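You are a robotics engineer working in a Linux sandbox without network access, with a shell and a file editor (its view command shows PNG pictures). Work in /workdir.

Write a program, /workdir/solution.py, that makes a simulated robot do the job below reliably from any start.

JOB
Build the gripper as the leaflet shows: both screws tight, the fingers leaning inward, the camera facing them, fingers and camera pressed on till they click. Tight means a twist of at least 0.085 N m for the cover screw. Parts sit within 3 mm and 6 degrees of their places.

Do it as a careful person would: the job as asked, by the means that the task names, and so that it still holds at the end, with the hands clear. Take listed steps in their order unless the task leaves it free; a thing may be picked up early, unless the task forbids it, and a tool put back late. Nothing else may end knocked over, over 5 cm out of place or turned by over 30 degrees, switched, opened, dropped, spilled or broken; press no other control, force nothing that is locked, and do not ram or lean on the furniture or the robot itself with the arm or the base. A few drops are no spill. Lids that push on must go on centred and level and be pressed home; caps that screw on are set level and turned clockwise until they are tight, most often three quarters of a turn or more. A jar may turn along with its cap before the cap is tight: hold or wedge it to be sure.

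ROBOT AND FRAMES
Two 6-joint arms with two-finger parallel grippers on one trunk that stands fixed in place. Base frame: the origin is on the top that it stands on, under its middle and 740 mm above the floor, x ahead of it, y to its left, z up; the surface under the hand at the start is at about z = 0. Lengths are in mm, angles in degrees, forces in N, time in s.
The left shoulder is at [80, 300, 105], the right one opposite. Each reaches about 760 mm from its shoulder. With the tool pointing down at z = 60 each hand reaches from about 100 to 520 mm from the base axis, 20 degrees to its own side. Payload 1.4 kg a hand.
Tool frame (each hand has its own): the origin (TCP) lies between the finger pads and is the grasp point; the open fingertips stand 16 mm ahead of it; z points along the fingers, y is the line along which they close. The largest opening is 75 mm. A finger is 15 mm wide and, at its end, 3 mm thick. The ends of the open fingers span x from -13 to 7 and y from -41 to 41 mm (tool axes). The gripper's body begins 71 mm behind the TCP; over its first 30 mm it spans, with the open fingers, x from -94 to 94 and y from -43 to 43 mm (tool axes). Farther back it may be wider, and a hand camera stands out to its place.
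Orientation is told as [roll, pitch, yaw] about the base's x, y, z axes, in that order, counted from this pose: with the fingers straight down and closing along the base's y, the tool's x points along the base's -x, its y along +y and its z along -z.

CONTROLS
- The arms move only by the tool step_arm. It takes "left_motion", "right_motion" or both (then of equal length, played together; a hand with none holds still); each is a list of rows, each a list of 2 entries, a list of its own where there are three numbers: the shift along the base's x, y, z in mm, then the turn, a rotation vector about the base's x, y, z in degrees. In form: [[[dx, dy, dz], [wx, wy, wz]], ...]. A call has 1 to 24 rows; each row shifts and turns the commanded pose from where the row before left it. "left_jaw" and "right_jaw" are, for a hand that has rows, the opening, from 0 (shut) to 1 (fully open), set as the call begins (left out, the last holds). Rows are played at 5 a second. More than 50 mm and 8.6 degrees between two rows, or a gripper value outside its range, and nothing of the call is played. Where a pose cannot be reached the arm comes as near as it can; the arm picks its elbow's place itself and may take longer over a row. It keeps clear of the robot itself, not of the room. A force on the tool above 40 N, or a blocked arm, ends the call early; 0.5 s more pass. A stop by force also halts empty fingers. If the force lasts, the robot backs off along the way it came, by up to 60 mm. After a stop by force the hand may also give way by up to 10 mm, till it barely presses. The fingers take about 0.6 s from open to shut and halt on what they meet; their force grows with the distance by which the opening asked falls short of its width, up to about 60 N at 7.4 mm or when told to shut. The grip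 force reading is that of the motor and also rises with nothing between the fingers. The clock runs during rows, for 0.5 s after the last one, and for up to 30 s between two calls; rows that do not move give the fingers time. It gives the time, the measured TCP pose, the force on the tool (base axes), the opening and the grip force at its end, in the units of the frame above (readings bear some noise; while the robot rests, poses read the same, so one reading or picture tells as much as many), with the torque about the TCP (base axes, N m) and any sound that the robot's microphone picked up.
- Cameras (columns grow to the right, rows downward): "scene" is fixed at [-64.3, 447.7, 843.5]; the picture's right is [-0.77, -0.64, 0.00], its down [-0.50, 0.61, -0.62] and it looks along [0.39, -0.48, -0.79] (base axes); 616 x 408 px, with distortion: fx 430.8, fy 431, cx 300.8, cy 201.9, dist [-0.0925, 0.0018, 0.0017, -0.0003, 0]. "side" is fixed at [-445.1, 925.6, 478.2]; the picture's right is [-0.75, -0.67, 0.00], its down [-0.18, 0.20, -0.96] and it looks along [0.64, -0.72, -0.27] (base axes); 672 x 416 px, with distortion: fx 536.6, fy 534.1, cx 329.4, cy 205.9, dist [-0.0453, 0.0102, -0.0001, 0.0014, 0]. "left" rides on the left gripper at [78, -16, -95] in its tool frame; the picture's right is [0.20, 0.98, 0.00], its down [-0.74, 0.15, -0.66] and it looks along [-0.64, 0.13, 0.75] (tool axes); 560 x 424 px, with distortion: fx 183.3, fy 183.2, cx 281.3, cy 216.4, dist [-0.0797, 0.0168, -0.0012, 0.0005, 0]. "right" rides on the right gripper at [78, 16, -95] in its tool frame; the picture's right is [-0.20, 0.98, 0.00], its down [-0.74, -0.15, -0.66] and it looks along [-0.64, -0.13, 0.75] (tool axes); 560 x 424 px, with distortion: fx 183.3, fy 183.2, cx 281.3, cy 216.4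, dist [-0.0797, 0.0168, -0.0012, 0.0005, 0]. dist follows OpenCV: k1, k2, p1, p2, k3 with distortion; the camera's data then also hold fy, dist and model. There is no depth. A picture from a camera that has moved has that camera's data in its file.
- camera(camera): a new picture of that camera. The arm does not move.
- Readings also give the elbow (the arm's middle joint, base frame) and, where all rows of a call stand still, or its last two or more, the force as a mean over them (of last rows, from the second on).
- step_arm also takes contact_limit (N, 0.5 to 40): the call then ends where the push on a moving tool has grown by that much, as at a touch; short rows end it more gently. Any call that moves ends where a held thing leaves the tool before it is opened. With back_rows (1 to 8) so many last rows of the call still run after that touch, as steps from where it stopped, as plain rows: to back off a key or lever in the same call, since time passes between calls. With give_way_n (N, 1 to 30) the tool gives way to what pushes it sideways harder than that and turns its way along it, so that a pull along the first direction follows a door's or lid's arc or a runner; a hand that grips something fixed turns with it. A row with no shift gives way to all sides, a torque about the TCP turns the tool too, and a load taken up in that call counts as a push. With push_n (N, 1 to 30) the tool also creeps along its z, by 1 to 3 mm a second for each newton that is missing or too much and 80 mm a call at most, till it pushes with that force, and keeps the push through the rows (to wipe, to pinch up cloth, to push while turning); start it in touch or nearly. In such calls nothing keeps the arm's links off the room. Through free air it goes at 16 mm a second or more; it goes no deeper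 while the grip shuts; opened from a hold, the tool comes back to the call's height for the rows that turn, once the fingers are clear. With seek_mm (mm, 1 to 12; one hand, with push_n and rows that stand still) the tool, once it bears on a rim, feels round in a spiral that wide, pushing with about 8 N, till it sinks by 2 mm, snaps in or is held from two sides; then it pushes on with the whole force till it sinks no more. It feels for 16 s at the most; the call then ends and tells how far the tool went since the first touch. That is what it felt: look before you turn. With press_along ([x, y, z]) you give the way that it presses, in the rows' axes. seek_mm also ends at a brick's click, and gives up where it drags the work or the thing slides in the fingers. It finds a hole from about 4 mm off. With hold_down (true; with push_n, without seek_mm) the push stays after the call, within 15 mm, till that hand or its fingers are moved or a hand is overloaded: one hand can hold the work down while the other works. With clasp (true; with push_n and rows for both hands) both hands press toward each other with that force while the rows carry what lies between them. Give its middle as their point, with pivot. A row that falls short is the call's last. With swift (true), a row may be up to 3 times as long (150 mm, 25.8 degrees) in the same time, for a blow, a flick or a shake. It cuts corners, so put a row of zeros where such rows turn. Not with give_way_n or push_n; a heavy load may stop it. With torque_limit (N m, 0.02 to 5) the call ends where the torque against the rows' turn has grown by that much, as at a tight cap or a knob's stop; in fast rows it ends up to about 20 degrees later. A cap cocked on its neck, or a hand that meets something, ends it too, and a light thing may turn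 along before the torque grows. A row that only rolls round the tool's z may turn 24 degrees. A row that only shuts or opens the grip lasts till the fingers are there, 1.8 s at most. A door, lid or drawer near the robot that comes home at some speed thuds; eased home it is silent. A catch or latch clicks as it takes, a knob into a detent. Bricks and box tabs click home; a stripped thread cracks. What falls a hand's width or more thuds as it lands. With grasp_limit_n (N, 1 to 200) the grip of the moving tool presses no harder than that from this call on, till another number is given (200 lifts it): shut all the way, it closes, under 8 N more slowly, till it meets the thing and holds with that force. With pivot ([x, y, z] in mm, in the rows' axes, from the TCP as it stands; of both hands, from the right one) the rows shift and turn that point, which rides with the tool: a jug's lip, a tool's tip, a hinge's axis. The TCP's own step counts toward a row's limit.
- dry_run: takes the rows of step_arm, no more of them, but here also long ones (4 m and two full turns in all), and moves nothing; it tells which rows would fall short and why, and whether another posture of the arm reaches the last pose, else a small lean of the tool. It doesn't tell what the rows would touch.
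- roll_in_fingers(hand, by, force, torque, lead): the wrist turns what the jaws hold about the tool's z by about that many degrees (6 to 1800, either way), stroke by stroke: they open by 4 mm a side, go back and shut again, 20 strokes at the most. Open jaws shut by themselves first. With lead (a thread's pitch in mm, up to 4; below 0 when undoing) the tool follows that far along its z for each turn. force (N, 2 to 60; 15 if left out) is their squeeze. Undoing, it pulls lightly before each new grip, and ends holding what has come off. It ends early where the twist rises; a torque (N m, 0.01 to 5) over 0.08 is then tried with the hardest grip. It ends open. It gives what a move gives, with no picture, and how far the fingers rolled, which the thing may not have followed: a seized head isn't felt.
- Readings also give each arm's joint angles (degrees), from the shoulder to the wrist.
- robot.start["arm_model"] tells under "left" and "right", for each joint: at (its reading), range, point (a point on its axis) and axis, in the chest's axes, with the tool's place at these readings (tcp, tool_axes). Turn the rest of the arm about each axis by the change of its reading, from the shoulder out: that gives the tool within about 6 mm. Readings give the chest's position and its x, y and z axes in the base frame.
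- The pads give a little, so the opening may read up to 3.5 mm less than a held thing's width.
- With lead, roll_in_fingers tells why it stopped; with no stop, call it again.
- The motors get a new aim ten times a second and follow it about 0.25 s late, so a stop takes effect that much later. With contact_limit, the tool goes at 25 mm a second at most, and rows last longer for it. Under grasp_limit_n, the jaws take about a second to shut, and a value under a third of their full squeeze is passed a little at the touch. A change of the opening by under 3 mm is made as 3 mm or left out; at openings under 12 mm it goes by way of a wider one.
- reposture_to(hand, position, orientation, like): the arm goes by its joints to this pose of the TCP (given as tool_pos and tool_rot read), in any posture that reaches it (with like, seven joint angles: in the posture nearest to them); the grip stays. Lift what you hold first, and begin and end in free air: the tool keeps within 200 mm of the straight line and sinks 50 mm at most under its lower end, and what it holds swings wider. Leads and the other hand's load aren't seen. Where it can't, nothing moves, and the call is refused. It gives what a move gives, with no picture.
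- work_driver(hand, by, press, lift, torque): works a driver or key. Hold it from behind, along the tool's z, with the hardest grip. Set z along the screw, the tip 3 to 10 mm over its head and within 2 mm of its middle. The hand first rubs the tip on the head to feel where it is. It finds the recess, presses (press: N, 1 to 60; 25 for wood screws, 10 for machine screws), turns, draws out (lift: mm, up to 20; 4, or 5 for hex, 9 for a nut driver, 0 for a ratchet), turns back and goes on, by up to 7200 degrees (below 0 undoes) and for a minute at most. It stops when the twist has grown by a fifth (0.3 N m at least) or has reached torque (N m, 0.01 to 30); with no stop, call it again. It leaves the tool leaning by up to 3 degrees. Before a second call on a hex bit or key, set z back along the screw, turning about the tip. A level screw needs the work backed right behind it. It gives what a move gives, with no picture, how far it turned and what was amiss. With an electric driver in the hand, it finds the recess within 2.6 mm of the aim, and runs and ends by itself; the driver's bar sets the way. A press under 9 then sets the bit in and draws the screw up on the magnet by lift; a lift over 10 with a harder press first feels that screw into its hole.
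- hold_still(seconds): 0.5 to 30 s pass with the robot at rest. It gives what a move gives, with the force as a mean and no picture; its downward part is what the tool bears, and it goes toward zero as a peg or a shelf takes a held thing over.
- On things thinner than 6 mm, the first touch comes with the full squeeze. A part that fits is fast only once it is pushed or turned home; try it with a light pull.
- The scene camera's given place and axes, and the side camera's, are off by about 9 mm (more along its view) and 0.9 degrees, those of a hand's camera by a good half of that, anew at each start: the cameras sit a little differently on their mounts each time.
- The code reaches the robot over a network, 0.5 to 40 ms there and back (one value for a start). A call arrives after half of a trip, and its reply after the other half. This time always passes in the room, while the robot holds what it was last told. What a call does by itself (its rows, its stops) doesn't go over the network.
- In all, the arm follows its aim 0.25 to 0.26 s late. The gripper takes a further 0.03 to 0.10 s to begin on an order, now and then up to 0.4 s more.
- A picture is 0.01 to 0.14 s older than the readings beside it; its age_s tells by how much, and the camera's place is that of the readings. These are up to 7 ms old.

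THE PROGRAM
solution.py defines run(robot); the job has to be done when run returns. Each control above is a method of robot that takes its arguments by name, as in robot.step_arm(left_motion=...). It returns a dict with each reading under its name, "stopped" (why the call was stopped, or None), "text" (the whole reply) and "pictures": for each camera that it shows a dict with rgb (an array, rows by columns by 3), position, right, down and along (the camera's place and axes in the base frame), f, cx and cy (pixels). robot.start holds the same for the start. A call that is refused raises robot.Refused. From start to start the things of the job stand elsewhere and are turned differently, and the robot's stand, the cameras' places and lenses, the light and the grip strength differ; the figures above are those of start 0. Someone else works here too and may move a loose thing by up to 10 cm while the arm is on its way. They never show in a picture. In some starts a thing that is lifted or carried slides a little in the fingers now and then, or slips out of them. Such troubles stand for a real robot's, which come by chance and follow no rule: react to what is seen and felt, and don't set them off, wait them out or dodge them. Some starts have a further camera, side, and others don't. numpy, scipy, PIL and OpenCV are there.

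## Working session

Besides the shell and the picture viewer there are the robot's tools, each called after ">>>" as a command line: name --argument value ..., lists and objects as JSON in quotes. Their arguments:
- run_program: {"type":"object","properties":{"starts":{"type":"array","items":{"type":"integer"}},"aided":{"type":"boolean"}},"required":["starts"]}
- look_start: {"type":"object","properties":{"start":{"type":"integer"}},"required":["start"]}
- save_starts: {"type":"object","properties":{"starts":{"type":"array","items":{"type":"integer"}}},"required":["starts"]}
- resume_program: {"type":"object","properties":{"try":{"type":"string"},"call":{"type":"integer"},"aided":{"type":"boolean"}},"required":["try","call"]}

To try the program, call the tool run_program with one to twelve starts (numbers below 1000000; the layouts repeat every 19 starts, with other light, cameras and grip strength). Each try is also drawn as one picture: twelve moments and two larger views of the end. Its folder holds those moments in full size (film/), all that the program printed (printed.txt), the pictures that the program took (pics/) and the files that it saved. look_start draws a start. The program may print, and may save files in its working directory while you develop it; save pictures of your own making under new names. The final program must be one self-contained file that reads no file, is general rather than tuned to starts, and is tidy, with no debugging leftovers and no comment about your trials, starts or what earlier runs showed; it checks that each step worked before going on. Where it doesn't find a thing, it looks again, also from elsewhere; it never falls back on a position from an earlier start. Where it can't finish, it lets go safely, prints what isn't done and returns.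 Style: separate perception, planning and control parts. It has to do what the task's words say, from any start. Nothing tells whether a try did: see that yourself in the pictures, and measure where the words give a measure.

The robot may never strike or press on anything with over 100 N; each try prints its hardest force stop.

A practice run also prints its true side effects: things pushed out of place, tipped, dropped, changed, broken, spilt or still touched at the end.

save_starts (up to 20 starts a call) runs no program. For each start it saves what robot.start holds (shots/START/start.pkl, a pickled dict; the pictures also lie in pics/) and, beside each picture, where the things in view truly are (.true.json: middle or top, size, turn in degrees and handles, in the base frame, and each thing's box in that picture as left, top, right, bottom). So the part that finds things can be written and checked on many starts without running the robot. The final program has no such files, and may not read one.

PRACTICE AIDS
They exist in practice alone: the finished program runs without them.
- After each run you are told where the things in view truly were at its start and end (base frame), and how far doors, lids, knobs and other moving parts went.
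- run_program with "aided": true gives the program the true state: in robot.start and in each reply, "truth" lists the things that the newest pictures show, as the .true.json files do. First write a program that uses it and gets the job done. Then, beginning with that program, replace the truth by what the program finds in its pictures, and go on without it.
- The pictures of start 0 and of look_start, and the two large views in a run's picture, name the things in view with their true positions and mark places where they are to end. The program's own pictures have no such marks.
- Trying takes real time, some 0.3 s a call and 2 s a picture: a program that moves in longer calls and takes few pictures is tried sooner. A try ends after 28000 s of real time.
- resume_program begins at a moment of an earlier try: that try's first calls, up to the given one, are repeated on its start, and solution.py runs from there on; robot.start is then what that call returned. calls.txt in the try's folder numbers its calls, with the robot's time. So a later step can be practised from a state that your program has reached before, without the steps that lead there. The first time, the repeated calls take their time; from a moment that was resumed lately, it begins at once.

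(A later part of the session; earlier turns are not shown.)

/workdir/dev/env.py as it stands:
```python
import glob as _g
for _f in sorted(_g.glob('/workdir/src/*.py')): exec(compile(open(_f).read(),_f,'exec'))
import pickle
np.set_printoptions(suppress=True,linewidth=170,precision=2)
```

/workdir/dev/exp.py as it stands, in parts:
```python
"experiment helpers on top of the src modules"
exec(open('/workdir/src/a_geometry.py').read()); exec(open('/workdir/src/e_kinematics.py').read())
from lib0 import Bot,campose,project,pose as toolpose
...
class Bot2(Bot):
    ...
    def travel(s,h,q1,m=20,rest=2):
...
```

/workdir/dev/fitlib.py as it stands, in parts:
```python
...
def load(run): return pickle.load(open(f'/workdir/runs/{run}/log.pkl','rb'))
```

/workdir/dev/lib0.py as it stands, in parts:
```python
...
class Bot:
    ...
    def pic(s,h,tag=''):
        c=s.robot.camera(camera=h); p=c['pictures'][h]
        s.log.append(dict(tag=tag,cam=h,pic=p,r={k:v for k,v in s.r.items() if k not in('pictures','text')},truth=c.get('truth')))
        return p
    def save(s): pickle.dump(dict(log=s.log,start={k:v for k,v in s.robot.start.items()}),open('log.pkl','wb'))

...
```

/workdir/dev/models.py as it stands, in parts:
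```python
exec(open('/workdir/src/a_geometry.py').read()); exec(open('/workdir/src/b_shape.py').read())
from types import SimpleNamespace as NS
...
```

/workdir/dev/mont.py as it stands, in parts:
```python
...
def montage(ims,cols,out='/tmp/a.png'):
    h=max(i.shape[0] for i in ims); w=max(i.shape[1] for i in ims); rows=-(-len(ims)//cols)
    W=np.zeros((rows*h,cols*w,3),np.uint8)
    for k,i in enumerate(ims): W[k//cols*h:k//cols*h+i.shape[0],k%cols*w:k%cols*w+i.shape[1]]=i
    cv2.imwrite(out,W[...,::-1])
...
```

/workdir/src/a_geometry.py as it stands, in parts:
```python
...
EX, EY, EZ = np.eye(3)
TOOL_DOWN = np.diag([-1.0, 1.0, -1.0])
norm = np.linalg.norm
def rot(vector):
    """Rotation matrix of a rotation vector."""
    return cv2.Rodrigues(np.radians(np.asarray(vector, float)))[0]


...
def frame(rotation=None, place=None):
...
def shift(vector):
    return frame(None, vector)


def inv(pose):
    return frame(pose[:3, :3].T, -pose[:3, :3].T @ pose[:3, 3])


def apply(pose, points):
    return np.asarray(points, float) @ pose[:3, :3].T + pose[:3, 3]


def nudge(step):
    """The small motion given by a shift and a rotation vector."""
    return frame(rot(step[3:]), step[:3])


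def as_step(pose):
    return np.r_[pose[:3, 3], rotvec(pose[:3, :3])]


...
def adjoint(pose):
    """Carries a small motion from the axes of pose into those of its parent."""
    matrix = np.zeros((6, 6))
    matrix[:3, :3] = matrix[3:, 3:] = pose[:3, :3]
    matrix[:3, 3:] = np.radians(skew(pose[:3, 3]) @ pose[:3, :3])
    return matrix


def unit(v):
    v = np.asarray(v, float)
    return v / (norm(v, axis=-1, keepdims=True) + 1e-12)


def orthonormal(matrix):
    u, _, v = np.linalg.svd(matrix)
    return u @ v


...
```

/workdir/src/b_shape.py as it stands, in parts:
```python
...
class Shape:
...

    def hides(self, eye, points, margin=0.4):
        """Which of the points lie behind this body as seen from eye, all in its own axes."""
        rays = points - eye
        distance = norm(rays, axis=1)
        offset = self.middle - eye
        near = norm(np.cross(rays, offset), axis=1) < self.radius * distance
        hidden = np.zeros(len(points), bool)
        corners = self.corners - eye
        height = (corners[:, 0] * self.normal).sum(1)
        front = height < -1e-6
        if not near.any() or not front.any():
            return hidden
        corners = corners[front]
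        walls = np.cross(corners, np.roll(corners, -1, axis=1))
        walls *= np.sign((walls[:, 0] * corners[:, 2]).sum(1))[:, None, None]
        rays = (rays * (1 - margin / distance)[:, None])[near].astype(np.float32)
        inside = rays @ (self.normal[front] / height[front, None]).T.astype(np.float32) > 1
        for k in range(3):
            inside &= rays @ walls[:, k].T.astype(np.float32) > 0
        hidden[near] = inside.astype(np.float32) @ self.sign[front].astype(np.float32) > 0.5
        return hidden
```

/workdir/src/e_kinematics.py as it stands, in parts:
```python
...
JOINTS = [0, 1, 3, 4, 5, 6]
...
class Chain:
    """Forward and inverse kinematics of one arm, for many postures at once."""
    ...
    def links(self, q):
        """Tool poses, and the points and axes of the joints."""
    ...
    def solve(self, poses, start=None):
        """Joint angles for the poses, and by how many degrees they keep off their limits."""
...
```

```bash
cd /workdir; cat > solution.py <<'E'
import sys,time; sys.path.insert(0,'/workdir/dev')
from exp import *
A=[-7.7,98.2,81.5,90]; B=[7.9,82.6,79.5,90]; C=[16.9,69.6,75.5,90]
SURVEY=[(B,5,0),(C,20,-85),(C,25,100),(B,50,50),(B,50,-40),(A,55,105),(A,30,0),(A,-10,-100),(A,-10,60),(A,-30,0)]
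def run(robot):
    t=time.time(); b=Bot2(robot,[])
    z=[[[0,0,0],[0,0,0]]]
    b.r=robot.step_arm(left_motion=[[[-12,0,14],[0,-2,0]]]*4,right_motion=[[[-12,0,14],[0,-2,0]]]*4,left_jaw=.13,right_jaw=.13)
    for h in b.cmd: b.cmd[h]=frame(rot([0,-8,0])@b.cmd[h][:3,:3],b.cmd[h][:3,3]+[-48,0,56])
    b.travel('right',np.array([-15,*A,0]))
    for h in('left','right'):
        for P,j1,j7 in SURVEY:
            b.travel(h,np.array([j1,*P,j7])); b.pic(h,'survey'); b.log[-1]['cmd']=b.cmd[h].copy()
    b.pic('scene','scene'); b.save(); print('real',time.time()-t,'sim',b.r['time_s'])
E
```

```text
(no output)
```

>>> run_program --starts '[0,1,2,3]' --aided true

```text
start 0: the program ran to its end; ended at 87 s after 45 calls; force stops 0; side effects: none; picture: runs/007_start0/film.png
truly, at the start (base frame, mm): gripper motor middle [380.0, 358.0, 19.0], turned -7.0 degrees; drive pinion middle [140.0, 89.0, 5.0], turned -9.0 degrees; toothed slide middle [242.0, 30.0, 14.0], turned -165.0 degrees; toothed slide middle [410.0, 124.0, 14.0], turned -12.0 degrees; slotted cover middle [281.0, 237.0, 8.0], turned 162.0 degrees; fingertip middle [450.0, 7.0, 12.0], turned -83.0 degrees; fingertip middle [496.0, -232.0, 12.0], turned 116.0 degrees; camera post middle [389.0, -215.0, 47.0], turned -98.0 degrees; cover screw middle [368.0, -25.0, 17.0], turned -172.0 degrees; cover screw middle [327.0, -348.0, 9.0], turned 89.0 degrees; gripper finger middle [407.0, 221.0, 30.0], turned 158.0 degrees; gripper finger middle [252.0, -217.0, 30.0], turned 128.0 degrees; wrist camera middle [122.0, -187.0, 17.0], turned -36.0 degrees; t-handle hex key middle [382.0, -260.0, 57.0], turned -98.0 degrees; tool holder middle [391.0, -200.0, 13.0], turned -98.0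 degrees; parts bin middle [605.0, 370.0, 63.0], turned -90.0 degrees
truly, at the end (base frame, mm): gripper motor middle [380.0, 358.0, 19.0], turned -7.0 degrees; drive pinion middle [140.0, 89.0, 5.0], turned -9.0 degrees; toothed slide middle [242.0, 30.0, 14.0], turned -165.0 degrees; toothed slide middle [410.0, 124.0, 14.0], turned -12.0 degrees; slotted cover middle [281.0, 237.0, 8.0], turned 162.0 degrees; fingertip middle [450.0, 7.0, 12.0], turned -83.0 degrees; fingertip middle [496.0, -232.0, 12.0], turned 116.0 degrees; camera post middle [389.0, -215.0, 47.0], turned -98.0 degrees; cover screw middle [327.0, -348.0, 9.0], turned 89.0 degrees; gripper finger middle [407.0, 221.0, 30.0], turned 158.0 degrees; gripper finger middle [252.0, -217.0, 30.0], turned 128.0 degrees; wrist camera middle [122.0, -187.0, 17.0], turned -36.0 degrees; t-handle hex key middle [382.0, -260.0, 57.0], turned -98.0 degrees; tool holder middle [391.0, -200.0, 13.0], turned -98.0 degrees; parts bin middle [605.0, 370.0, 63.0], turned -90.0 degrees; filament spool middle [615.0, -450.0, 31.0], turned -71.0 degrees
no path
no path
real 81.36876177787781 sim 86.5

start 1: the program ran to its end; ended at 87 s after 45 calls; force stops 0; side effects: none; picture: runs/007_start1/film.png
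truly, at the start (base frame, mm): gripper motor middle [226.0, 126.0, 19.0], turned -125.0 degrees; drive pinion middle [474.0, -42.0, 5.0], turned -14.0 degrees; toothed slide middle [355.0, 155.0, 14.0], turned 109.0 degrees; toothed slide middle [470.0, 203.0, 14.0], turned -128.0 degrees; slotted cover middle [274.0, 295.0, 8.0], turned -170.0 degrees; fingertip middle [223.0, 34.0, 12.0], turned -145.0 degrees; fingertip middle [430.0, -146.0, 12.0], turned -129.0 degrees; camera post middle [502.0, -229.0, 47.0], turned -91.0 degrees; cover screw middle [508.0, -104.0, 9.0], turned -31.0 degrees; cover screw middle [488.0, 25.0, 9.0], turned -18.0 degrees; gripper finger middle [394.0, -331.0, 30.0], turned 33.0 degrees; gripper finger middle [356.0, -112.0, 30.0], turned 120.0 degrees; wrist camera middle [294.0, -245.0, 17.0], turned 161.0 degrees; t-handle hex key middle [501.0, -276.0, 57.0], turned -91.0 degrees; tool holder middle [502.0, -214.0, 13.0], turned -91.0 degrees; parts bin middle [655.0, 370.0, 63.0], turned -90.0 degrees
truly, at the end (base frame, mm): gripper motor middle [226.0, 126.0, 19.0], turned -125.0 degrees; drive pinion middle [474.0, -42.0, 5.0], turned -14.0 degrees; toothed slide middle [355.0, 155.0, 14.0], turned 109.0 degrees; toothed slide middle [470.0, 203.0, 14.0], turned -128.0 degrees; slotted cover middle [274.0, 295.0, 8.0], turned -170.0 degrees; fingertip middle [223.0, 34.0, 12.0], turned -145.0 degrees; fingertip middle [430.0, -146.0, 12.0], turned -129.0 degrees; camera post middle [502.0, -229.0, 47.0], turned -91.0 degrees; cover screw middle [508.0, -104.0, 9.0], turned -31.0 degrees; cover screw middle [488.0, 25.0, 9.0], turned -18.0 degrees; gripper finger middle [394.0, -331.0, 30.0], turned 33.0 degrees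; gripper finger middle [356.0, -112.0, 30.0], turned 120.0 degrees; wrist camera middle [294.0, -245.0, 17.0], turned 161.0 degrees; t-handle hex key middle [501.0, -276.0, 57.0], turned -91.0 degrees; tool holder middle [502.0, -214.0, 13.0], turned -91.0 degrees; parts bin middle [655.0, 370.0, 63.0], turned -90.0 degrees
no path
no path
real 82.09884595870972 sim 86.6

start 2: the program ran to its end; ended at 87 s after 45 calls; force stops 0; side effects: none; picture: runs/007_start2/film.png
truly, at the start (base frame, mm): gripper motor middle [220.0, 38.0, 19.0], turned 108.0 degrees; drive pinion middle [168.0, 183.0, 5.0], turned 70.0 degrees; toothed slide middle [212.0, -194.0, 14.0], turned -164.0 degrees; toothed slide middle [376.0, 89.0, 14.0], turned 102.0 degrees; slotted cover middle [343.0, 227.0, 8.0], turned -91.0 degrees; fingertip middle [221.0, -131.0, 12.0], turned 75.0 degrees; fingertip middle [203.0, -40.0, 12.0], turned -174.0 degrees; camera post middle [451.0, -300.0, 47.0], turned -101.0 degrees; cover screw middle [266.0, 5.0, 9.0], turned 128.0 degrees; cover screw middle [393.0, -35.0, 17.0], turned -143.0 degrees; gripper finger middle [254.0, -375.0, 30.0], turned 6.0 degrees; gripper finger middle [358.0, -214.0, 30.0], turned 37.0 degrees; wrist camera middle [483.0, -80.0, 17.0], turned -74.0 degrees; t-handle hex key middle [442.0, -346.0, 57.0], turned -101.0 degrees; tool holder middle [454.0, -285.0, 13.0], turned -101.0 degrees; parts bin middle [605.0, 270.0, 63.0], turned -90.0 degrees
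truly, at the end (base frame, mm): gripper motor middle [220.0, 38.0, 19.0], turned 108.0 degrees; drive pinion middle [168.0, 183.0, 5.0], turned 70.0 degrees; toothed slide middle [212.0, -194.0, 14.0], turned -164.0 degrees; toothed slide middle [376.0, 89.0, 14.0], turned 102.0 degrees; slotted cover middle [343.0, 227.0, 8.0], turned -91.0 degrees; fingertip middle [221.0, -131.0, 12.0], turned 75.0 degrees; fingertip middle [203.0, -40.0, 12.0], turned -174.0 degrees; camera post middle [451.0, -300.0, 47.0], turned -101.0 degrees; cover screw middle [266.0, 5.0, 9.0], turned 128.0 degrees; cover screw middle [393.0, -35.0, 17.0], turned -143.0 degrees; gripper finger middle [254.0, -375.0, 30.0], turned 6.0 degrees; gripper finger middle [358.0, -214.0, 30.0], turned 37.0 degrees; wrist camera middle [483.0, -80.0, 17.0], turned -74.0 degrees; t-handle hex key middle [442.0, -346.0, 57.0], turned -101.0 degrees; tool holder middle [454.0, -285.0, 13.0], turned -101.0 degrees; parts bin middle [605.0, 430.0, 63.0], turned -88.0 degrees
no path
no path
real 81.00004005432129 sim 87.1

start 3: the program ran to its end; ended at 85 s after 45 calls; force stops 0; side effects: none; picture: runs/007_start3/film.png
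truly, at the start (base frame, mm): gripper motor middle [249.0, 414.0, 19.0], turned -113.0 degrees; drive pinion middle [290.0, 217.0, 5.0], turned 26.0 degrees; toothed slide middle [233.0, 87.0, 14.0], turned 12.0 degrees; toothed slide middle [367.0, 253.0, 14.0], turned 103.0 degrees; slotted cover middle [465.0, 215.0, 8.0], turned -92.0 degrees; fingertip middle [308.0, 48.0, 12.0], turned 179.0 degrees; fingertip middle [379.0, -150.0, 12.0], turned -171.0 degrees; camera post middle [481.0, -234.0, 47.0], turned -93.0 degrees; cover screw middle [508.0, 259.0, 9.0], turned 104.0 degrees; cover screw middle [350.0, -296.0, 9.0], turned 83.0 degrees; gripper finger middle [212.0, 166.0, 30.0], turned 117.0 degrees; gripper finger middle [335.0, -81.0, 30.0], turned 128.0 degrees; wrist camera middle [508.0, -14.0, 17.0], turned 66.0 degrees; t-handle hex key middle [478.0, -281.0, 57.0], turned -93.0 degrees; tool holder middle [481.0, -219.0, 13.0], turned -93.0 degrees; parts bin middle [655.0, 420.0, 63.0], turned -90.0 degrees
truly, at the end (base frame, mm): gripper motor middle [249.0, 414.0, 19.0], turned -113.0 degrees; drive pinion middle [290.0, 217.0, 5.0], turned 26.0 degrees; toothed slide middle [233.0, 87.0, 14.0], turned 12.0 degrees; toothed slide middle [367.0, 253.0, 14.0], turned 103.0 degrees; slotted cover middle [465.0, 215.0, 8.0], turned -92.0 degrees; fingertip middle [308.0, 48.0, 12.0], turned 179.0 degrees; fingertip middle [379.0, -150.0, 12.0], turned -171.0 degrees; camera post middle [481.0, -234.0, 47.0], turned -93.0 degrees; cover screw middle [508.0, 259.0, 9.0], turned 104.0 degrees; cover screw middle [350.0, -296.0, 9.0], turned 83.0 degrees; gripper finger middle [212.0, 166.0, 30.0], turned 117.0 degrees; gripper finger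 middle [335.0, -81.0, 30.0], turned 128.0 degrees; wrist camera middle [508.0, -14.0, 17.0], turned 66.0 degrees; t-handle hex key middle [478.0, -281.0, 57.0], turned -93.0 degrees; tool holder middle [481.0, -219.0, 13.0], turned -93.0 degrees; parts bin middle [655.0, 420.0, 63.0], turned -90.0 degrees
no path
no path
real 83.5209047794342 sim 85.3
```

```bash
ls /workdir/runs
```

```text
002_start0
003_start5
004_start0
005_start5
006_start0
007_start0
007_start1
007_start2
007_start3
```

```bash
cd /workdir/dev; python - <<'E'
from mont import *
D=pickle.load(open('/workdir/runs/007_start1/log.pkl','rb'))
for e in D['log'][:-1]: print(e['cam'],e['r'][e['cam']+'_joint angles'],e['r'][e['cam']+'_tool_pos'],e['pic']['age_s'])
montage([cv2.resize(e['pic']['rgb'][::-1,::-1],None,fx=.64,fy=.64,interpolation=cv2.INTER_AREA) for e in D['log'][:-1]],5)
E
```

```text
left [4.8, 7.7, 0.0, 82.7, 80.3, 89.7, 0.4] [354.9, 273.7, 180.6] 0.027
left [19.7, 16.4, 0.0, 70.4, 75.4, 89.9, -84.6] [456.3, 203.9, 202.1] 0.038
left [25.1, 16.8, 0.0, 69.9, 75.2, 90.2, 100.2] [421.7, 83.3, 205.5] 0.026
left [50.1, 7.9, 0.0, 82.8, 79.3, 90.1, 50.4] [236.6, 35.7, 182.1] 0.043
left [50.1, 8.0, 0.0, 82.6, 79.4, 90.1, -39.7] [281.4, 80.1, 181.3] 0.029
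left [50.1, 8.0, 0.0, 82.6, 79.4, 90.1, -39.7] [281.4, 80.1, 181.3] 0.045
left [30.1, -7.3, 0.0, 97.9, 81.4, 90.0, -0.1] [252.1, 188.8, 180.3] 0.031
left [-9.8, -7.8, 0.0, 98.3, 81.5, 90.0, -99.5] [319.1, 388.9, 187.1] 0.039
left [-9.9, -8.0, 0.0, 98.6, 81.4, 90.1, 60.0] [303.7, 304.1, 182.9] 0.031
left [-29.9, -8.1, 0.0, 98.6, 81.4, 90.0, 0.2] [249.6, 408.9, 180.2] 0.046
right [4.8, 7.0, 0.0, 83.6, 79.2, 90.0, 0.1] [355.9, -274.9, 179.8] 0.054
right [19.9, 16.5, 0.0, 69.9, 75.7, 90.0, -84.8] [456.9, -203.3, 203.6] 0.031
right [24.8, 16.7, 0.0, 69.5, 75.8, 90.0, 99.7] [421.1, -85.5, 207.7] 0.053
right [50.2, 8.2, 0.0, 81.9, 79.8, 90.0, 50.6] [237.1, -34.7, 184.0] 0.036
right [49.9, 7.9, 0.0, 82.9, 79.4, 90.1, -39.7] [280.9, -81.1, 180.6] 0.056
right [49.9, 7.9, 0.0, 82.9, 79.4, 90.1, -39.7] [280.9, -81.1, 180.6] 0.052
right [30.3, -8.0, 0.0, 98.3, 81.4, 90.1, -0.2] [250.2, -189.8, 181.4] 0.038
right [-10.2, -7.6, 0.0, 98.2, 81.4, 89.8, -99.9] [319.7, -390.0, 187.0] 0.033
right [-10.2, -7.8, 0.0, 98.2, 81.5, 90.2, 59.6] [304.2, -305.6, 183.5] 0.038
right [-29.9, -7.9, 0.0, 98.3, 81.5, 90.2, 0.4] [250.1, -409.7, 180.7] 0.03
```

View /tmp/a.png

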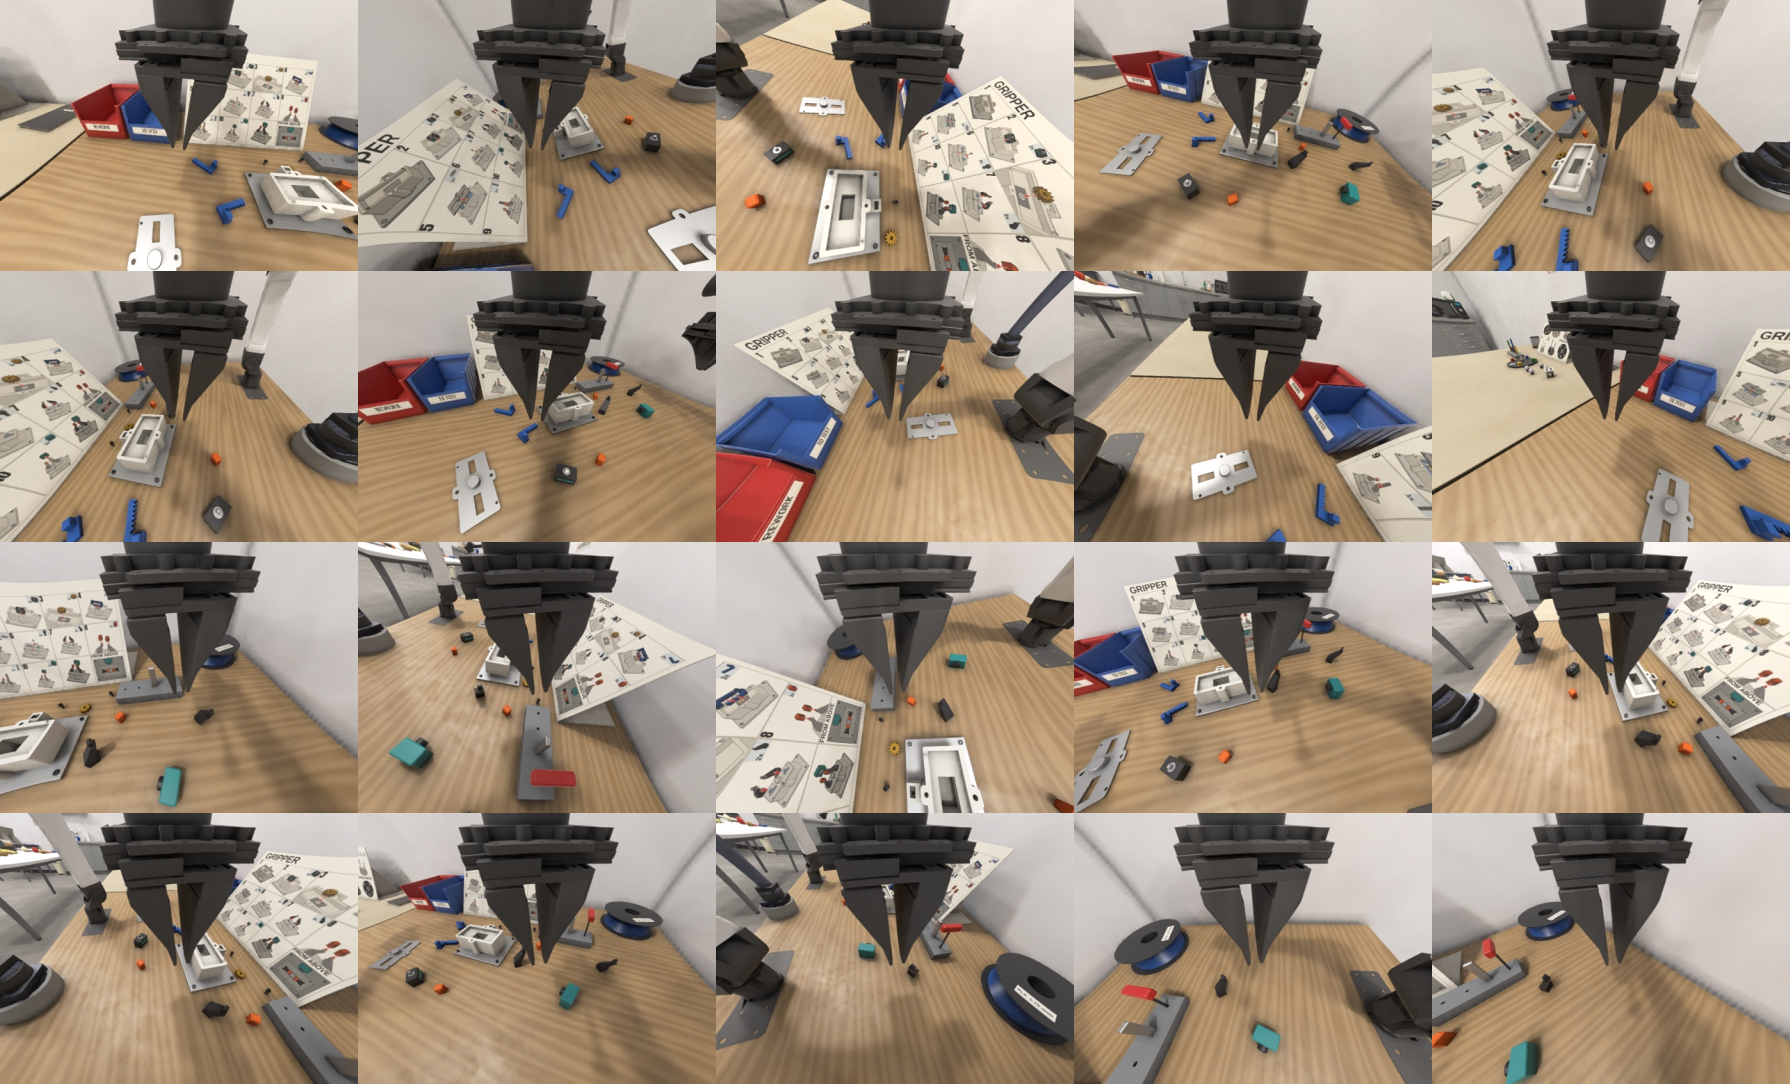

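```bash
cd /workdir/dev; cat > col.py <<'E'
from env import *
from lib0 import project,campose,pose as toolpose
from mont import montage
ims=[]
for s in range(19):
  st=pickle.load(open(f'/workdir/shots/{s}/start.pkl','rb'))
  H=0; out=[]
  for h in('left','right'):
    p=st['pictures'][h]; im=cv2.GaussianBlur(p['rgb'].astype(np.float32),(0,0),.8); L=np.log(im+10); u=L[...,0]-L[...,1]; v=L[...,2]-L[...,1]
    w=(slice(20,150),slice(150,410)); u0,v0,l0=np.median(u[w]),np.median(v[w]),np.median(im[w][...,1])
    g=(slice(385,420),slice(230,330)); out.append(f'{h[0]} wood {u0:.2f} {v0:.2f} {l0:.0f} grip {np.median(u[g])-u0:.2f} {np.median(v[g])-v0:.2f} {np.median(im[g][...,1]):.0f}')
    H=H+np.histogram2d((v-v0).ravel(),(u-u0).ravel(),bins=300,range=[[-1.2,1.2],[-1.2,1.2]])[0]
  print(s,*out)
  A=cv2.applyColorMap(np.clip(np.log1p(H)*35,0,255).astype(np.uint8),cv2.COLORMAP_INFERNO)[::-1,:,::-1].copy(); A[::25,::5]=90; A[::5,::25]=90; ims.append(A)
montage(ims[:12],6)
E
python col.py
```

```text
0 l wood 0.18 -0.26 142 grip -0.15 0.24 82 r wood 0.18 -0.20 122 grip -0.15 0.24 72
1 l wood 0.18 -0.27 142 grip -0.14 0.23 66 r wood 0.18 -0.26 150 grip -0.15 0.24 59
2 l wood 0.14 -0.20 157 grip -0.14 0.21 61 r wood 0.17 -0.22 105 grip -0.15 0.24 52
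3 l wood 0.19 -0.26 166 grip -0.14 0.23 78 r wood 0.18 -0.29 154 grip -0.15 0.24 65
4 l wood 0.16 -0.24 153 grip -0.14 0.23 69 r wood 0.15 -0.22 144 grip -0.14 0.22 65
5 l wood 0.14 -0.21 140 grip -0.14 0.22 68 r wood 0.11 -0.19 139 grip -0.14 0.22 67
6 l wood 0.13 -0.19 148 grip -0.14 0.21 67 r wood 0.18 -0.25 132 grip -0.15 0.23 60
7 l wood 0.18 -0.26 146 grip -0.16 0.25 82 r wood 0.19 -0.26 109 grip -0.17 0.26 51
8 l wood 0.14 -0.21 157 grip -0.13 0.22 81 r wood 0.16 -0.25 170 grip -0.14 0.24 75
9 l wood 0.14 -0.20 122 grip -0.15 0.22 60 r wood 0.16 -0.19 140 grip -0.15 0.23 60
10 l wood 0.18 -0.30 141 grip -0.15 0.24 75 r wood 0.16 -0.29 109 grip -0.16 0.26 62
11 l wood 0.15 -0.22 137 grip -0.13 0.21 67 r wood 0.16 -0.23 153 grip -0.15 0.23 79
12 l wood 0.16 -0.23 175 grip -0.13 0.21 84 r wood 0.20 -0.26 137 grip -0.15 0.24 65
13 l wood 0.15 -0.24 163 grip -0.15 0.22 71 r wood 0.18 -0.25 148 grip -0.15 0.23 77
14 l wood 0.13 -0.18 156 grip -0.13 0.21 71 r wood 0.15 -0.20 165 grip -0.15 0.22 81
15 l wood 0.13 -0.18 150 grip -0.12 0.20 71 r wood 0.23 -0.27 140 grip -0.14 0.24 67
16 l wood 0.16 -0.23 111 grip -0.15 0.23 50 r wood 0.19 -0.26 130 grip -0.15 0.24 49
17 l wood 0.13 -0.22 124 grip -0.14 0.22 53 r wood 0.15 -0.23 133 grip -0.15 0.24 65
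18 l wood 0.18 -0.23 129 grip -0.14 0.21 52 r wood 0.15 -0.22 117 grip -0.14 0.22 57
```

View /tmp/a.png

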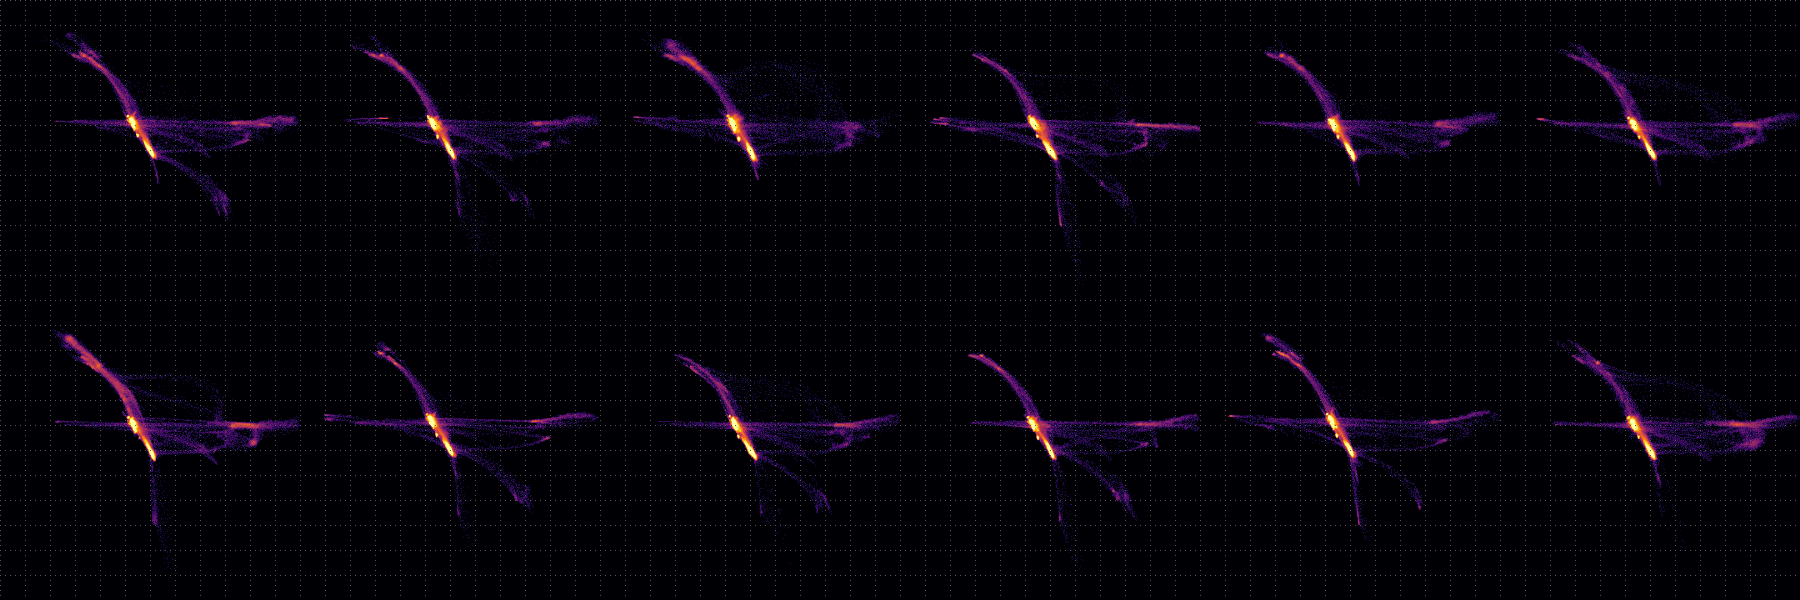

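```bash
cd /workdir; mv src/e_kinematics.py src/d_arm.py; sed -i 's#/workdir/src/e_kinematics.py#/workdir/src/d_arm.py#' dev/exp.py
cat > src/e_vision.py <<'E'


# ----------------------------------------------------------------------------
# Perception: pictures, and shapes laid over them
# ----------------------------------------------------------------------------

def ramp(value, zero, one):
    return np.clip((value - zero) / (one - zero), 0, 1)


def sample(image, pixels):
    flat = pixels.reshape(-1, 2).astype(np.float32)
    rows = np.pad(flat, ((0, -len(flat) % 1000 or 1000), (0, 0))).reshape(-1, 1000, 2)
    values = cv2.remap(image, rows, None, cv2.INTER_LINEAR, borderMode=cv2.BORDER_REPLICATE)
    return values.reshape((-1,) + image.shape[2:])[:len(flat)].reshape(pixels.shape[:-1] + image.shape[2:])


class Picture:
    """One picture of a hand camera, with the postures and openings that go with it."""

    def __init__(self, data, hand, postures, openings):
        self.hand, self.postures, self.openings = hand, postures, openings
        self.rgb = data["rgb"].astype(np.float32)
        self.size = np.array(self.rgb.shape[1::-1])
        self.focal, self.centre = np.array([data["f"], data["fy"]]), np.array([data["cx"], data["cy"]])
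        self.distortion = data["dist"]
        self.eye = None
        self.view = None
        self._maps = {}

    def project(self, points):
        depth = np.maximum(points[..., 2], 1e-3)
        x, y = np.clip(points[..., 0] / depth, -3, 3), np.clip(points[..., 1] / depth, -3, 3)
        k1, k2, p1, p2, k3 = self.distortion
        r2 = x * x + y * y
        gain = 1 + r2 * (k1 + r2 * (k2 + r2 * k3))
        return self.centre + self.focal * np.stack([x * gain + 2 * p1 * x * y + p2 * (r2 + 2 * x * x),
                                                    y * gain + 2 * p2 * x * y + p1 * (r2 + 2 * y * y)], -1)

    def shows(self, points, border=4):
        pixels = self.project(points)
        return (points[..., 2] > 15) & ((pixels > border) & (pixels < self.size - 1 - border)).all(-1)

    def colour(self, colour):
        """How much each pixel looks like that colour; the hand's own body tells what grey is."""
        if colour not in self._maps:
            smooth = cv2.GaussianBlur(self.rgb, (0, 0), 0.7)
            logs = np.log(smooth + 10)
            height, width = logs.shape[:2]
            body = slice(int(0.91 * height), height - 3), slice(int(0.42 * width), int(0.58 * width))
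            red, blue = (c - np.median(c[body]) for c in (logs[..., 0] - logs[..., 1], logs[..., 2] - logs[..., 1]))
            warmth, tint = 1.96 * red - 3.11 * blue, np.abs(0.85 * red + 0.53 * blue)
            wood = ramp(warmth, 0.45, 0.7) * ramp(warmth, 1.9, 1.6) * ramp(tint, 0.1, 0.06)
            level = smooth[..., 1] / np.median(smooth[..., 1][wood > 0.5] if wood.max() > 0.5 else 140)
            wood *= ramp(level, 0.25, 0.35)
            grey = (1 - wood) * ramp(warmth, 1.2, 0.9) * ramp(warmth, -1.0, -0.6) * ramp(tint, 0.22, 0.14)
            maps = {WOOD: wood, DARK: grey * ramp(level, 0.95, 0.7), PALE: grey * ramp(level, 0.35, 0.55),
                    BLUE: ramp(blue, 0.15, 0.3) * ramp(red, -0.05, -0.15),
                    TEAL: ramp(red, -0.15, -0.35) * ramp(blue + 0.2 * red, 0.15, 0.05),
                    GOLD: ramp(blue, -0.36, -0.5) * ramp(red + 0.3 * blue, 0.25, 0.15),
                    ORANGE: ramp(red, 0.3, 0.45) * ramp(blue, -0.2, -0.32) * ramp(red + 0.3 * blue, 0.15, 0.25),
                    RED: ramp(red, 0.3, 0.5) * ramp(blue, -0.32, -0.2)}
            self._maps.update({name: value.astype(np.float32) for name, value in maps.items()})
        return self._maps[colour]

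    def slopes(self):
        """The squared colour gradients xx, xy and yy."""
        if "slopes" not in self._maps:
            smooth = cv2.GaussianBlur(self.rgb, (0, 0), 0.9)
            gx, gy = cv2.Sobel(smooth, -1, 1, 0) / 8, cv2.Sobel(smooth, -1, 0, 1) / 8
            self._maps["slopes"] = np.dstack([(gx * gx).sum(2), (gx * gy).sum(2), (gy * gy).sum(2)])
        return self._maps["slopes"]

    def own_hand(self):
        """The jaws and the palm, each with its pose as this camera sees it."""
        half = self.openings[self.hand] / 2
        return [(jaw, self.eye @ shift([0, side * half, 0])) for side, jaw in JAWS.items()] + [(PALM, self.eye)]

    def clear(self):
        """Where the hand does not stand in the way."""
        if "clear" not in self._maps:
            covered = np.zeros(self.rgb.shape[:2], np.uint8)
            steps = np.linspace(0, 1, 6)[:, None, None, None]
            for shape, pose in self.own_hand():
                corners = apply(pose, shape.corners)
                rims = corners + steps * (np.roll(corners, -1, axis=1) - corners)
                for rim in self.project(rims).transpose(1, 2, 0, 3).reshape(len(corners), -1, 2):
                    cv2.fillPoly(covered, [np.clip(rim, -4000, 4000).astype(np.int32)], 1)
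            self._maps["clear"] = 1 - cv2.dilate(covered, np.ones((7, 7))).astype(np.float32)
        return self._maps["clear"]


class Outline:
    """The edges of a shape that a picture should show, the shape being posed in the camera's axes."""

    def __init__(self, picture, shape, pose, others=(), most=None):
        self.picture, self.shape = picture, shape
        eye = inv(pose)[:3, 3]
        toward = eye - shape.point
        first, second = (toward * shape.first).sum(1) > 0, (toward * shape.second).sum(1) > 0
        k = np.flatnonzero((first != second) | (first & shape.crease))
        stride = 1 if most is None else len(k) // most + 1
        k = k[::stride]
        k = k[picture.shows(apply(pose, shape.point[k]))]
        k = k[~shape.hides(eye, shape.point[k])]
        self.possible = max(len(k), 1)
        for other, its_pose in others:
            k = k[~other.hides(inv(its_pose)[:3, 3], apply(inv(its_pose) @ pose, shape.point[k]), spare=1.2)]
        self.index, self.rim = k, (first != second)[k]
        self.point, self.paint = shape.point[k], shape.paint[k]
        self.outward = (shape.first + shape.second)[k]
        self.share = stride * shape.length[k] * np.where(shape.soft[k] & ~self.rim, 0.15, 1)
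        self.place(pose)

    def place(self, pose):
        self.pose = pose
        self.pixel = self.picture.project(apply(pose, self.point))
        along = self.flow(self.shape.tangent[self.index])
        self.normal = unit(along[:, ::-1] * [-1, 1])
        self.normal *= np.where((self.flow(self.outward) * self.normal).sum(1) < 0, -1, 1)[:, None]
        self.weight = norm(along, axis=1) * self.share

    def flow(self, motion):
        """Pixels moved for a motion of the points, given in the shape's axes."""
        return (self.picture.project(apply(self.pose, self.point + 0.05 * motion)) - self.pixel) / 0.05

    def gradient(self):
        """How a small motion of the shape moves each edge across itself."""
        by_shift = np.stack([(self.flow(axis) * self.normal).sum(1) for axis in np.eye(3)], 1)
        return np.c_[by_shift, np.radians(np.cross(self.point, by_shift))]

    def edge_score(self, moved=0.0):
        xx, xy, yy = np.moveaxis(sample(self.picture.slopes(), self.pixel + moved), -1, 0)
        nx, ny = self.normal.T
        across = np.maximum(xx * nx * nx + 2 * xy * nx * ny + yy * ny * ny, 0)
        across, lengthwise = np.sqrt(across), np.sqrt(np.maximum(xx + yy - across, 0))
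        return ((across - lengthwise) / (across + lengthwise + 8)) @ self.weight / (self.weight.sum() + 5)

    def colour_score(self, moved=0.0, gap=1.5, contrast=1.0):
        """The mean of the right colour just inside the rim, less that just outside."""
        total = 0.0
        for paint in np.unique(self.paint[self.rim]):
            k = self.rim & (self.paint == paint)
            pixels, colour = (self.pixel + moved)[..., k, :], self.picture.colour(paint)
            inside, outside = (sample(colour, pixels + side * gap * self.normal[k]) for side in (-1, 1))
            total = total + (inside - contrast * outside) @ self.weight[k]
        return total / (self.weight[self.rim].sum() + 5)

    def find_edges(self, reach):
        """Distance in pixels to the likeliest edge near each point, and its sharpness."""
        steps = np.arange(-reach - 1, reach + 1.01, 0.5)
        line = self.pixel[:, None] + steps[:, None] * self.normal[:, None]
        beside = 0.7 * (self.normal[:, ::-1] * [1, -1])[:, None]
        profile = sum(cv2.remap(self.picture.rgb, (line + k * beside).astype(np.float32), None, cv2.INTER_CUBIC,
                                borderMode=cv2.BORDER_REPLICATE) for k in (-1, 0, 1)) / 3
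        slope = norm(profile[:, 2:] - profile[:, :-2], axis=2) / np.sqrt(3)
        before, middle, after = slope[:, :-2], slope[:, 1:-1], slope[:, 2:]
        steps = steps[2:-2]
        merit = ((middle >= before) & (middle > after)) * np.sqrt(middle) * np.exp(-(steps / reach) ** 2)
        best = np.arange(len(merit)), merit.argmax(1)
        a, b, c = before[best], middle[best], after[best]
        offset = steps[best[1]] + 0.25 * (a - c) / np.minimum(a - 2 * b + c, -1e-6)
        return np.clip(offset, -reach, reach), (merit[best] > 0) * b * b / (b * b + 36)


@dataclass
class Fit:
    """A shape fitted to a picture: its pose, what the edges tell about it, and how well they agree."""
    pose: np.ndarray
    information: np.ndarray
    pull: np.ndarray
    agreement: float
    score: float
    length: float


EDGE_WEIGHT = 3.0


def best_shift(outline, reach):
    """The pose, moved across the view by up to reach pixels, that suits the picture best."""
    pose = outline.pose
    centre = apply(pose, outline.point).mean(0)
    first = unit(np.cross(EY, centre))
    ways = np.array([first, np.cross(unit(centre), first)]) @ pose[:3, :3]
    flows = np.array([outline.flow(way) for way in ways])
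    scale = norm(flows, axis=2).mean(1)
    steps = np.linspace(-reach, reach, 2 * int(min(reach, 14)) + 1)
    grid = np.stack(np.meshgrid(steps, steps), -1).reshape(-1, 2)
    moved = np.tensordot(grid / scale, flows, 1)
    score = outline.edge_score(moved) + 0.5 * outline.colour_score(moved) - 0.04 * (grid ** 2).sum(1) / reach ** 2
    return pose @ shift(grid[score.argmax()] / scale @ ways)


def fit_shape(picture, shape, expected, doubt, others=(), start=None):
    """Lays a shape on the edges of a picture; doubt is the covariance of its expected pose."""
    pose = expected if start is None else start
    outline = Outline(picture, shape, pose, others, most=250)
    if outline.weight.sum() < 15:
        return None
    slope = outline.gradient()
    reach = 3 * np.sqrt(np.percentile(((slope @ doubt) * slope).sum(1), 75))
    if reach > 2:
        pose = best_shift(outline, min(reach, 28))
    stiffness = np.linalg.inv(doubt + 1e-6 * np.eye(6))
    reaches = [5, 4, 3] * int(reach > 6) + [3, 2.5] * int(reach > 2) + [2, 2, 1.5, 1.5]
    for turn, reach in enumerate(reaches):
        if turn % 3 == 0:
            outline = Outline(picture, shape, pose, others)
            if outline.weight.sum() < 15:
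                return None
        outline.place(pose)
        offset, sharpness = outline.find_edges(reach)
        slope, step, away = outline.gradient(), np.zeros(6), as_step(inv(expected) @ pose)
        for _ in range(4):
            miss = offset - slope @ step
            weight = EDGE_WEIGHT * outline.weight * sharpness / (1 + (miss / (0.3 * reach)) ** 2) ** 2
            information = (slope * weight[:, None]).T @ slope
            step = np.linalg.solve(information + stiffness, slope.T @ (weight * offset) - stiffness @ away)
        pose = pose @ nudge(step)
    miss = offset - slope @ step
    outline.place(pose)
    length = outline.weight.sum()
    agreement = (outline.weight * ramp(sharpness, 0.05, 0.3) * ramp(np.abs(miss), 0.8, 0.4)).sum() / length
    score = outline.edge_score() + 0.5 * outline.colour_score()
    return Fit(pose, information, slope.T @ (weight * miss), agreement, score, length)
E
python - <<'E'
import re
p='/workdir/src/b_shape.py'; s=open(p).read()
old=s[s.index('    def hides'):]
new='''    def hides(self, eye, points, spare=0.0):
        """Which of the points lie behind this body as seen from eye, or within spare of being so."""
        rays = points - eye
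        distance = norm(rays, axis=1)
        near = norm(np.cross(rays, self.middle - eye), axis=1) < (self.radius + spare) * distance
        hidden = np.zeros(len(points), bool)
        if not near.any():
            return hidden
        corners = self.corners - eye
        height = (corners[:, 0] * self.normal).sum(1)
        front = height < -1e-6
        corners = corners[front]
        walls = np.cross(corners, np.roll(corners, -1, axis=1))
        walls *= np.sign((walls[:, 0] * corners[:, 2]).sum(1))[:, None, None]
        rays = (rays * (1 - 0.4 / distance)[:, None])[near]
        if spare:
            aside = spare * unit(np.cross(rays, [0.3, 0.5, 0.8]))
            above = np.cross(unit(rays), aside)
            rays = np.vstack([rays + aside, rays - aside, rays + above, rays - above])
        rays = rays.astype(np.float32)
        inside = rays @ (self.normal[front] / height[front, None]).T.astype(np.float32) > 1
        for k in range(3):
            inside &= rays @ walls[:, k].T.astype(np.float32) > 0
        behind = inside.astype(np.float32) @ self.sign[front].astype(np.float32) > 0.5
        hidden[near] = behind.reshape(-1, near.sum()).any(0)
        return hidden
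'''
open(p,'w').write(s.replace(old,new))
E
cat > src/f_belief.py <<'E'


# ----------------------------------------------------------------------------
# Perception: where the hands, their cameras and the things truly are
# ----------------------------------------------------------------------------

HANDS = ("left", "right")


def read_pose(reading, hand):
    axes = Rotation.from_euler("xyz", reading[hand + "_tool_rot"], degrees=True).as_matrix()
    return frame(axes @ TOOL_DOWN, reading[hand + "_tool_pos"])


def camera_pose(data):
    return frame(orthonormal(np.array([data["right"], data["down"], data["along"]]).T), data["position"])


def spread(*sigmas):
    return np.diag(np.square(np.array(sigmas, float)))


@dataclass(eq=False)
class Thing:
    """Its pose is in the base frame, or in the tool frame while a hand holds it."""
    kind: "Kind"
    pose: np.ndarray
    rows: slice
    hand: str = None
    fitted: bool = False


class Belief:
    """A Kalman filter over the arms' errors, the cameras' mounts and the things' poses.

    An arm's errors are its joints' offsets, their play, and how far they give under weight.
    """
    OFFSET = [0.6, 0.8, 0.8, 1.5, 1.0, 1.0]
    PLAY = [0.15, 0.1, 0.1, 0.2, 0.2, 0.2]
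    GIVE = [0.5, 0.5, 0.5]

    def __init__(self, start):
        chest = shift(start["chest position"])
        self.chains = {hand: Chain(start["arm_model"][hand], chest) for hand in HANDS}
        self.mounts = {hand: inv(read_pose(start, hand)) @ camera_pose(start["pictures"][hand]) for hand in HANDS}
        self.errors = {hand: np.zeros(15) for hand in HANDS}
        self.last = {hand: self.posture(start, hand) for hand in HANDS}
        self.things = []
        self.cov = np.zeros((0, 0))
        self.arm_rows = {hand: self._grow(spread(*self.OFFSET, *self.PLAY, *self.GIVE)) for hand in HANDS}
        self.mount_rows = {hand: self._grow(spread(4, 4, 6, 0.3, 0.3, 0.3)) for hand in HANDS}
        for hand in HANDS:
            self.errors[hand][3] = 3.0

    def _grow(self, block):
        size = len(self.cov)
        self.cov = np.pad(self.cov, (0, len(block)))
        self.cov[size:, size:] = block
        return slice(size, len(self.cov))

    def posture(self, reading, hand):
        """The joint angles that give the pose as it is read."""
        angles = np.array(reading[hand + "_joint angles"])[JOINTS]
        return self.chains[hand].solve(read_pose(reading, hand), angles)[0][0]

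    def add(self, kind, pose, doubt):
        self.things.append(Thing(kind, pose, self._grow(doubt)))
        return self.things[-1]

    def reset(self, thing, pose, doubt, hand=None):
        self.cov[thing.rows], self.cov[:, thing.rows] = 0, 0
        self.cov[thing.rows, thing.rows] = doubt
        thing.pose, thing.hand = pose, hand

    def loosen(self, thing, doubt):
        self.cov[thing.rows, thing.rows] += doubt

    def moved(self, hand, posture):
        """Lets the play of the joints fade as the arm moves on."""
        kept = np.exp(-np.abs(posture - self.last[hand]) / 3 - norm(posture - self.last[hand]) / 60)
        rows = np.arange(6, 12) + self.arm_rows[hand].start
        self.errors[hand][6:12] *= kept
        self.cov[rows] *= kept[:, None]
        self.cov[:, rows] *= kept
        self.cov[rows, rows] += (1 - kept ** 2) * np.square(self.PLAY)
        self.last[hand] = posture

    def _bending(self, hand, posture):
        """How each of the arm's errors turns each joint."""
        tool, points, _ = self.chains[hand].links(posture)
        reach = norm(np.vstack([points[0, 1:4], tool[0, :3, 3] - 90 * tool[0, :3, 2]]) * [1, 1, 0]
                     - self.chains[hand].foot, axis=1)
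        give = np.zeros((6, 3))
        give[[1, 2, 3], [0, 1, 2]] = (reach[3] - reach[:3]) / [400, 300, 100] - [0.8, 0.9, 0.5]
        return np.hstack([np.eye(6), np.eye(6), give])

    def joint_error(self, hand, posture):
        return self._bending(hand, posture) @ self.errors[hand]

    def tool(self, hand, posture):
        """The tool's true pose, and how that depends on what the filter holds."""
        bending = self._bending(hand, posture)
        (tool,), (points,), (axes,) = self.chains[hand].links(posture + bending @ self.errors[hand])
        by_joint = np.c_[np.radians(np.cross(axes, tool[:3, 3] - points)) @ tool[:3, :3], axes @ tool[:3, :3]].T
        slope = np.zeros((6, len(self.cov)))
        slope[:, self.arm_rows[hand]] = by_joint @ bending
        return tool, slope

    def camera(self, hand, posture):
        tool, slope = self.tool(hand, posture)
        slope = adjoint(inv(self.mounts[hand])) @ slope
        slope[:, self.mount_rows[hand]] += np.eye(6)
        return tool @ self.mounts[hand], slope

    def located(self, thing, postures):
        pose, slope = thing.pose, np.zeros((6, len(self.cov)))
        if thing.hand:
            tool, slope = self.tool(thing.hand, postures[thing.hand])
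            pose, slope = tool @ thing.pose, adjoint(inv(thing.pose)) @ slope
        slope[:, thing.rows] += np.eye(6)
        return pose, slope

    def seen(self, thing, picture):
        """The thing's pose in the camera's axes."""
        camera, by_camera = self.camera(picture.hand, picture.postures[picture.hand])
        pose, slope = self.located(thing, picture.postures)
        pose = inv(camera) @ pose
        return pose, slope - adjoint(inv(pose)) @ by_camera

    def seen_hand(self, hand):
        slope = np.zeros((6, len(self.cov)))
        slope[:, self.mount_rows[hand]] = -adjoint(self.mounts[hand])
        return inv(self.mounts[hand]), slope

    def aim(self, picture):
        """Tells a picture where it was taken from."""
        picture.eye = inv(self.mounts[picture.hand])
        picture.view = inv(self.camera(picture.hand, picture.postures[picture.hand])[0])

    def _apply(self, step):
        for hand in HANDS:
            self.errors[hand] = self.errors[hand] + step[self.arm_rows[hand]]
            self.mounts[hand] = self.mounts[hand] @ nudge(step[self.mount_rows[hand]])
        for thing in self.things:
            thing.pose = thing.pose @ nudge(step[thing.rows])

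    def absorb(self, predict, pose, information, pull=np.zeros(6)):
        """Takes in a measured pose; predict gives the expected one and its slope."""
        total = np.zeros(len(self.cov))
        for _ in range(2):
            expected, slope = predict()
            link = self.cov @ slope.T
            gain = link @ np.linalg.inv(np.eye(6) + information @ slope @ link)
            step = gain @ (pull + information @ (as_step(inv(expected) @ pose) + slope @ total))
            self._apply(step - total)
            total = step
        self.cov -= gain @ information @ link.T
        self.cov = (self.cov + self.cov.T) / 2

    def surprise(self, predict, pose, information):
        """By how many standard deviations a measured pose misses the expected one."""
        expected, slope = predict()
        miss = as_step(inv(expected) @ pose)
        return np.sqrt(miss @ np.linalg.solve(np.eye(6) + information @ slope @ self.cov @ slope.T, information @ miss))
E
cd dev; cat > tc.py <<'E'
from env import *
from mont import montage
D=pickle.load(open('/workdir/runs/007_start1/log.pkl','rb')); B=Belief(D['start']); ims=[]
PAL=np.array([[150,110,60],[40,40,40],[255,255,255],[0,0,255],[0,200,200],[255,230,0],[255,120,0],[255,0,0]])
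for i in (2,3,11,16,6,12):
    e=D['log'][i]; p=Picture(e['pic'],e['cam'],{h:B.posture(e['r'],h) for h in HANDS},{h:e['r'][h+'_opening'] for h in HANDS}); B.aim(p)
    M=np.dstack([p.colour(c) for c in range(8)]); w=M.sum(2,keepdims=True)
    im=(M@PAL+np.maximum(1-w,0)*[255,0,255])/np.maximum(w,1); im=im*p.clear()[...,None]+(1-p.clear()[...,None])*p.rgb*[.5,1,.5]
    ims.append(im.astype(np.uint8)[::-1,::-1])
montage(ims,3)
E
python tc.py
```

```text
(no output)
```

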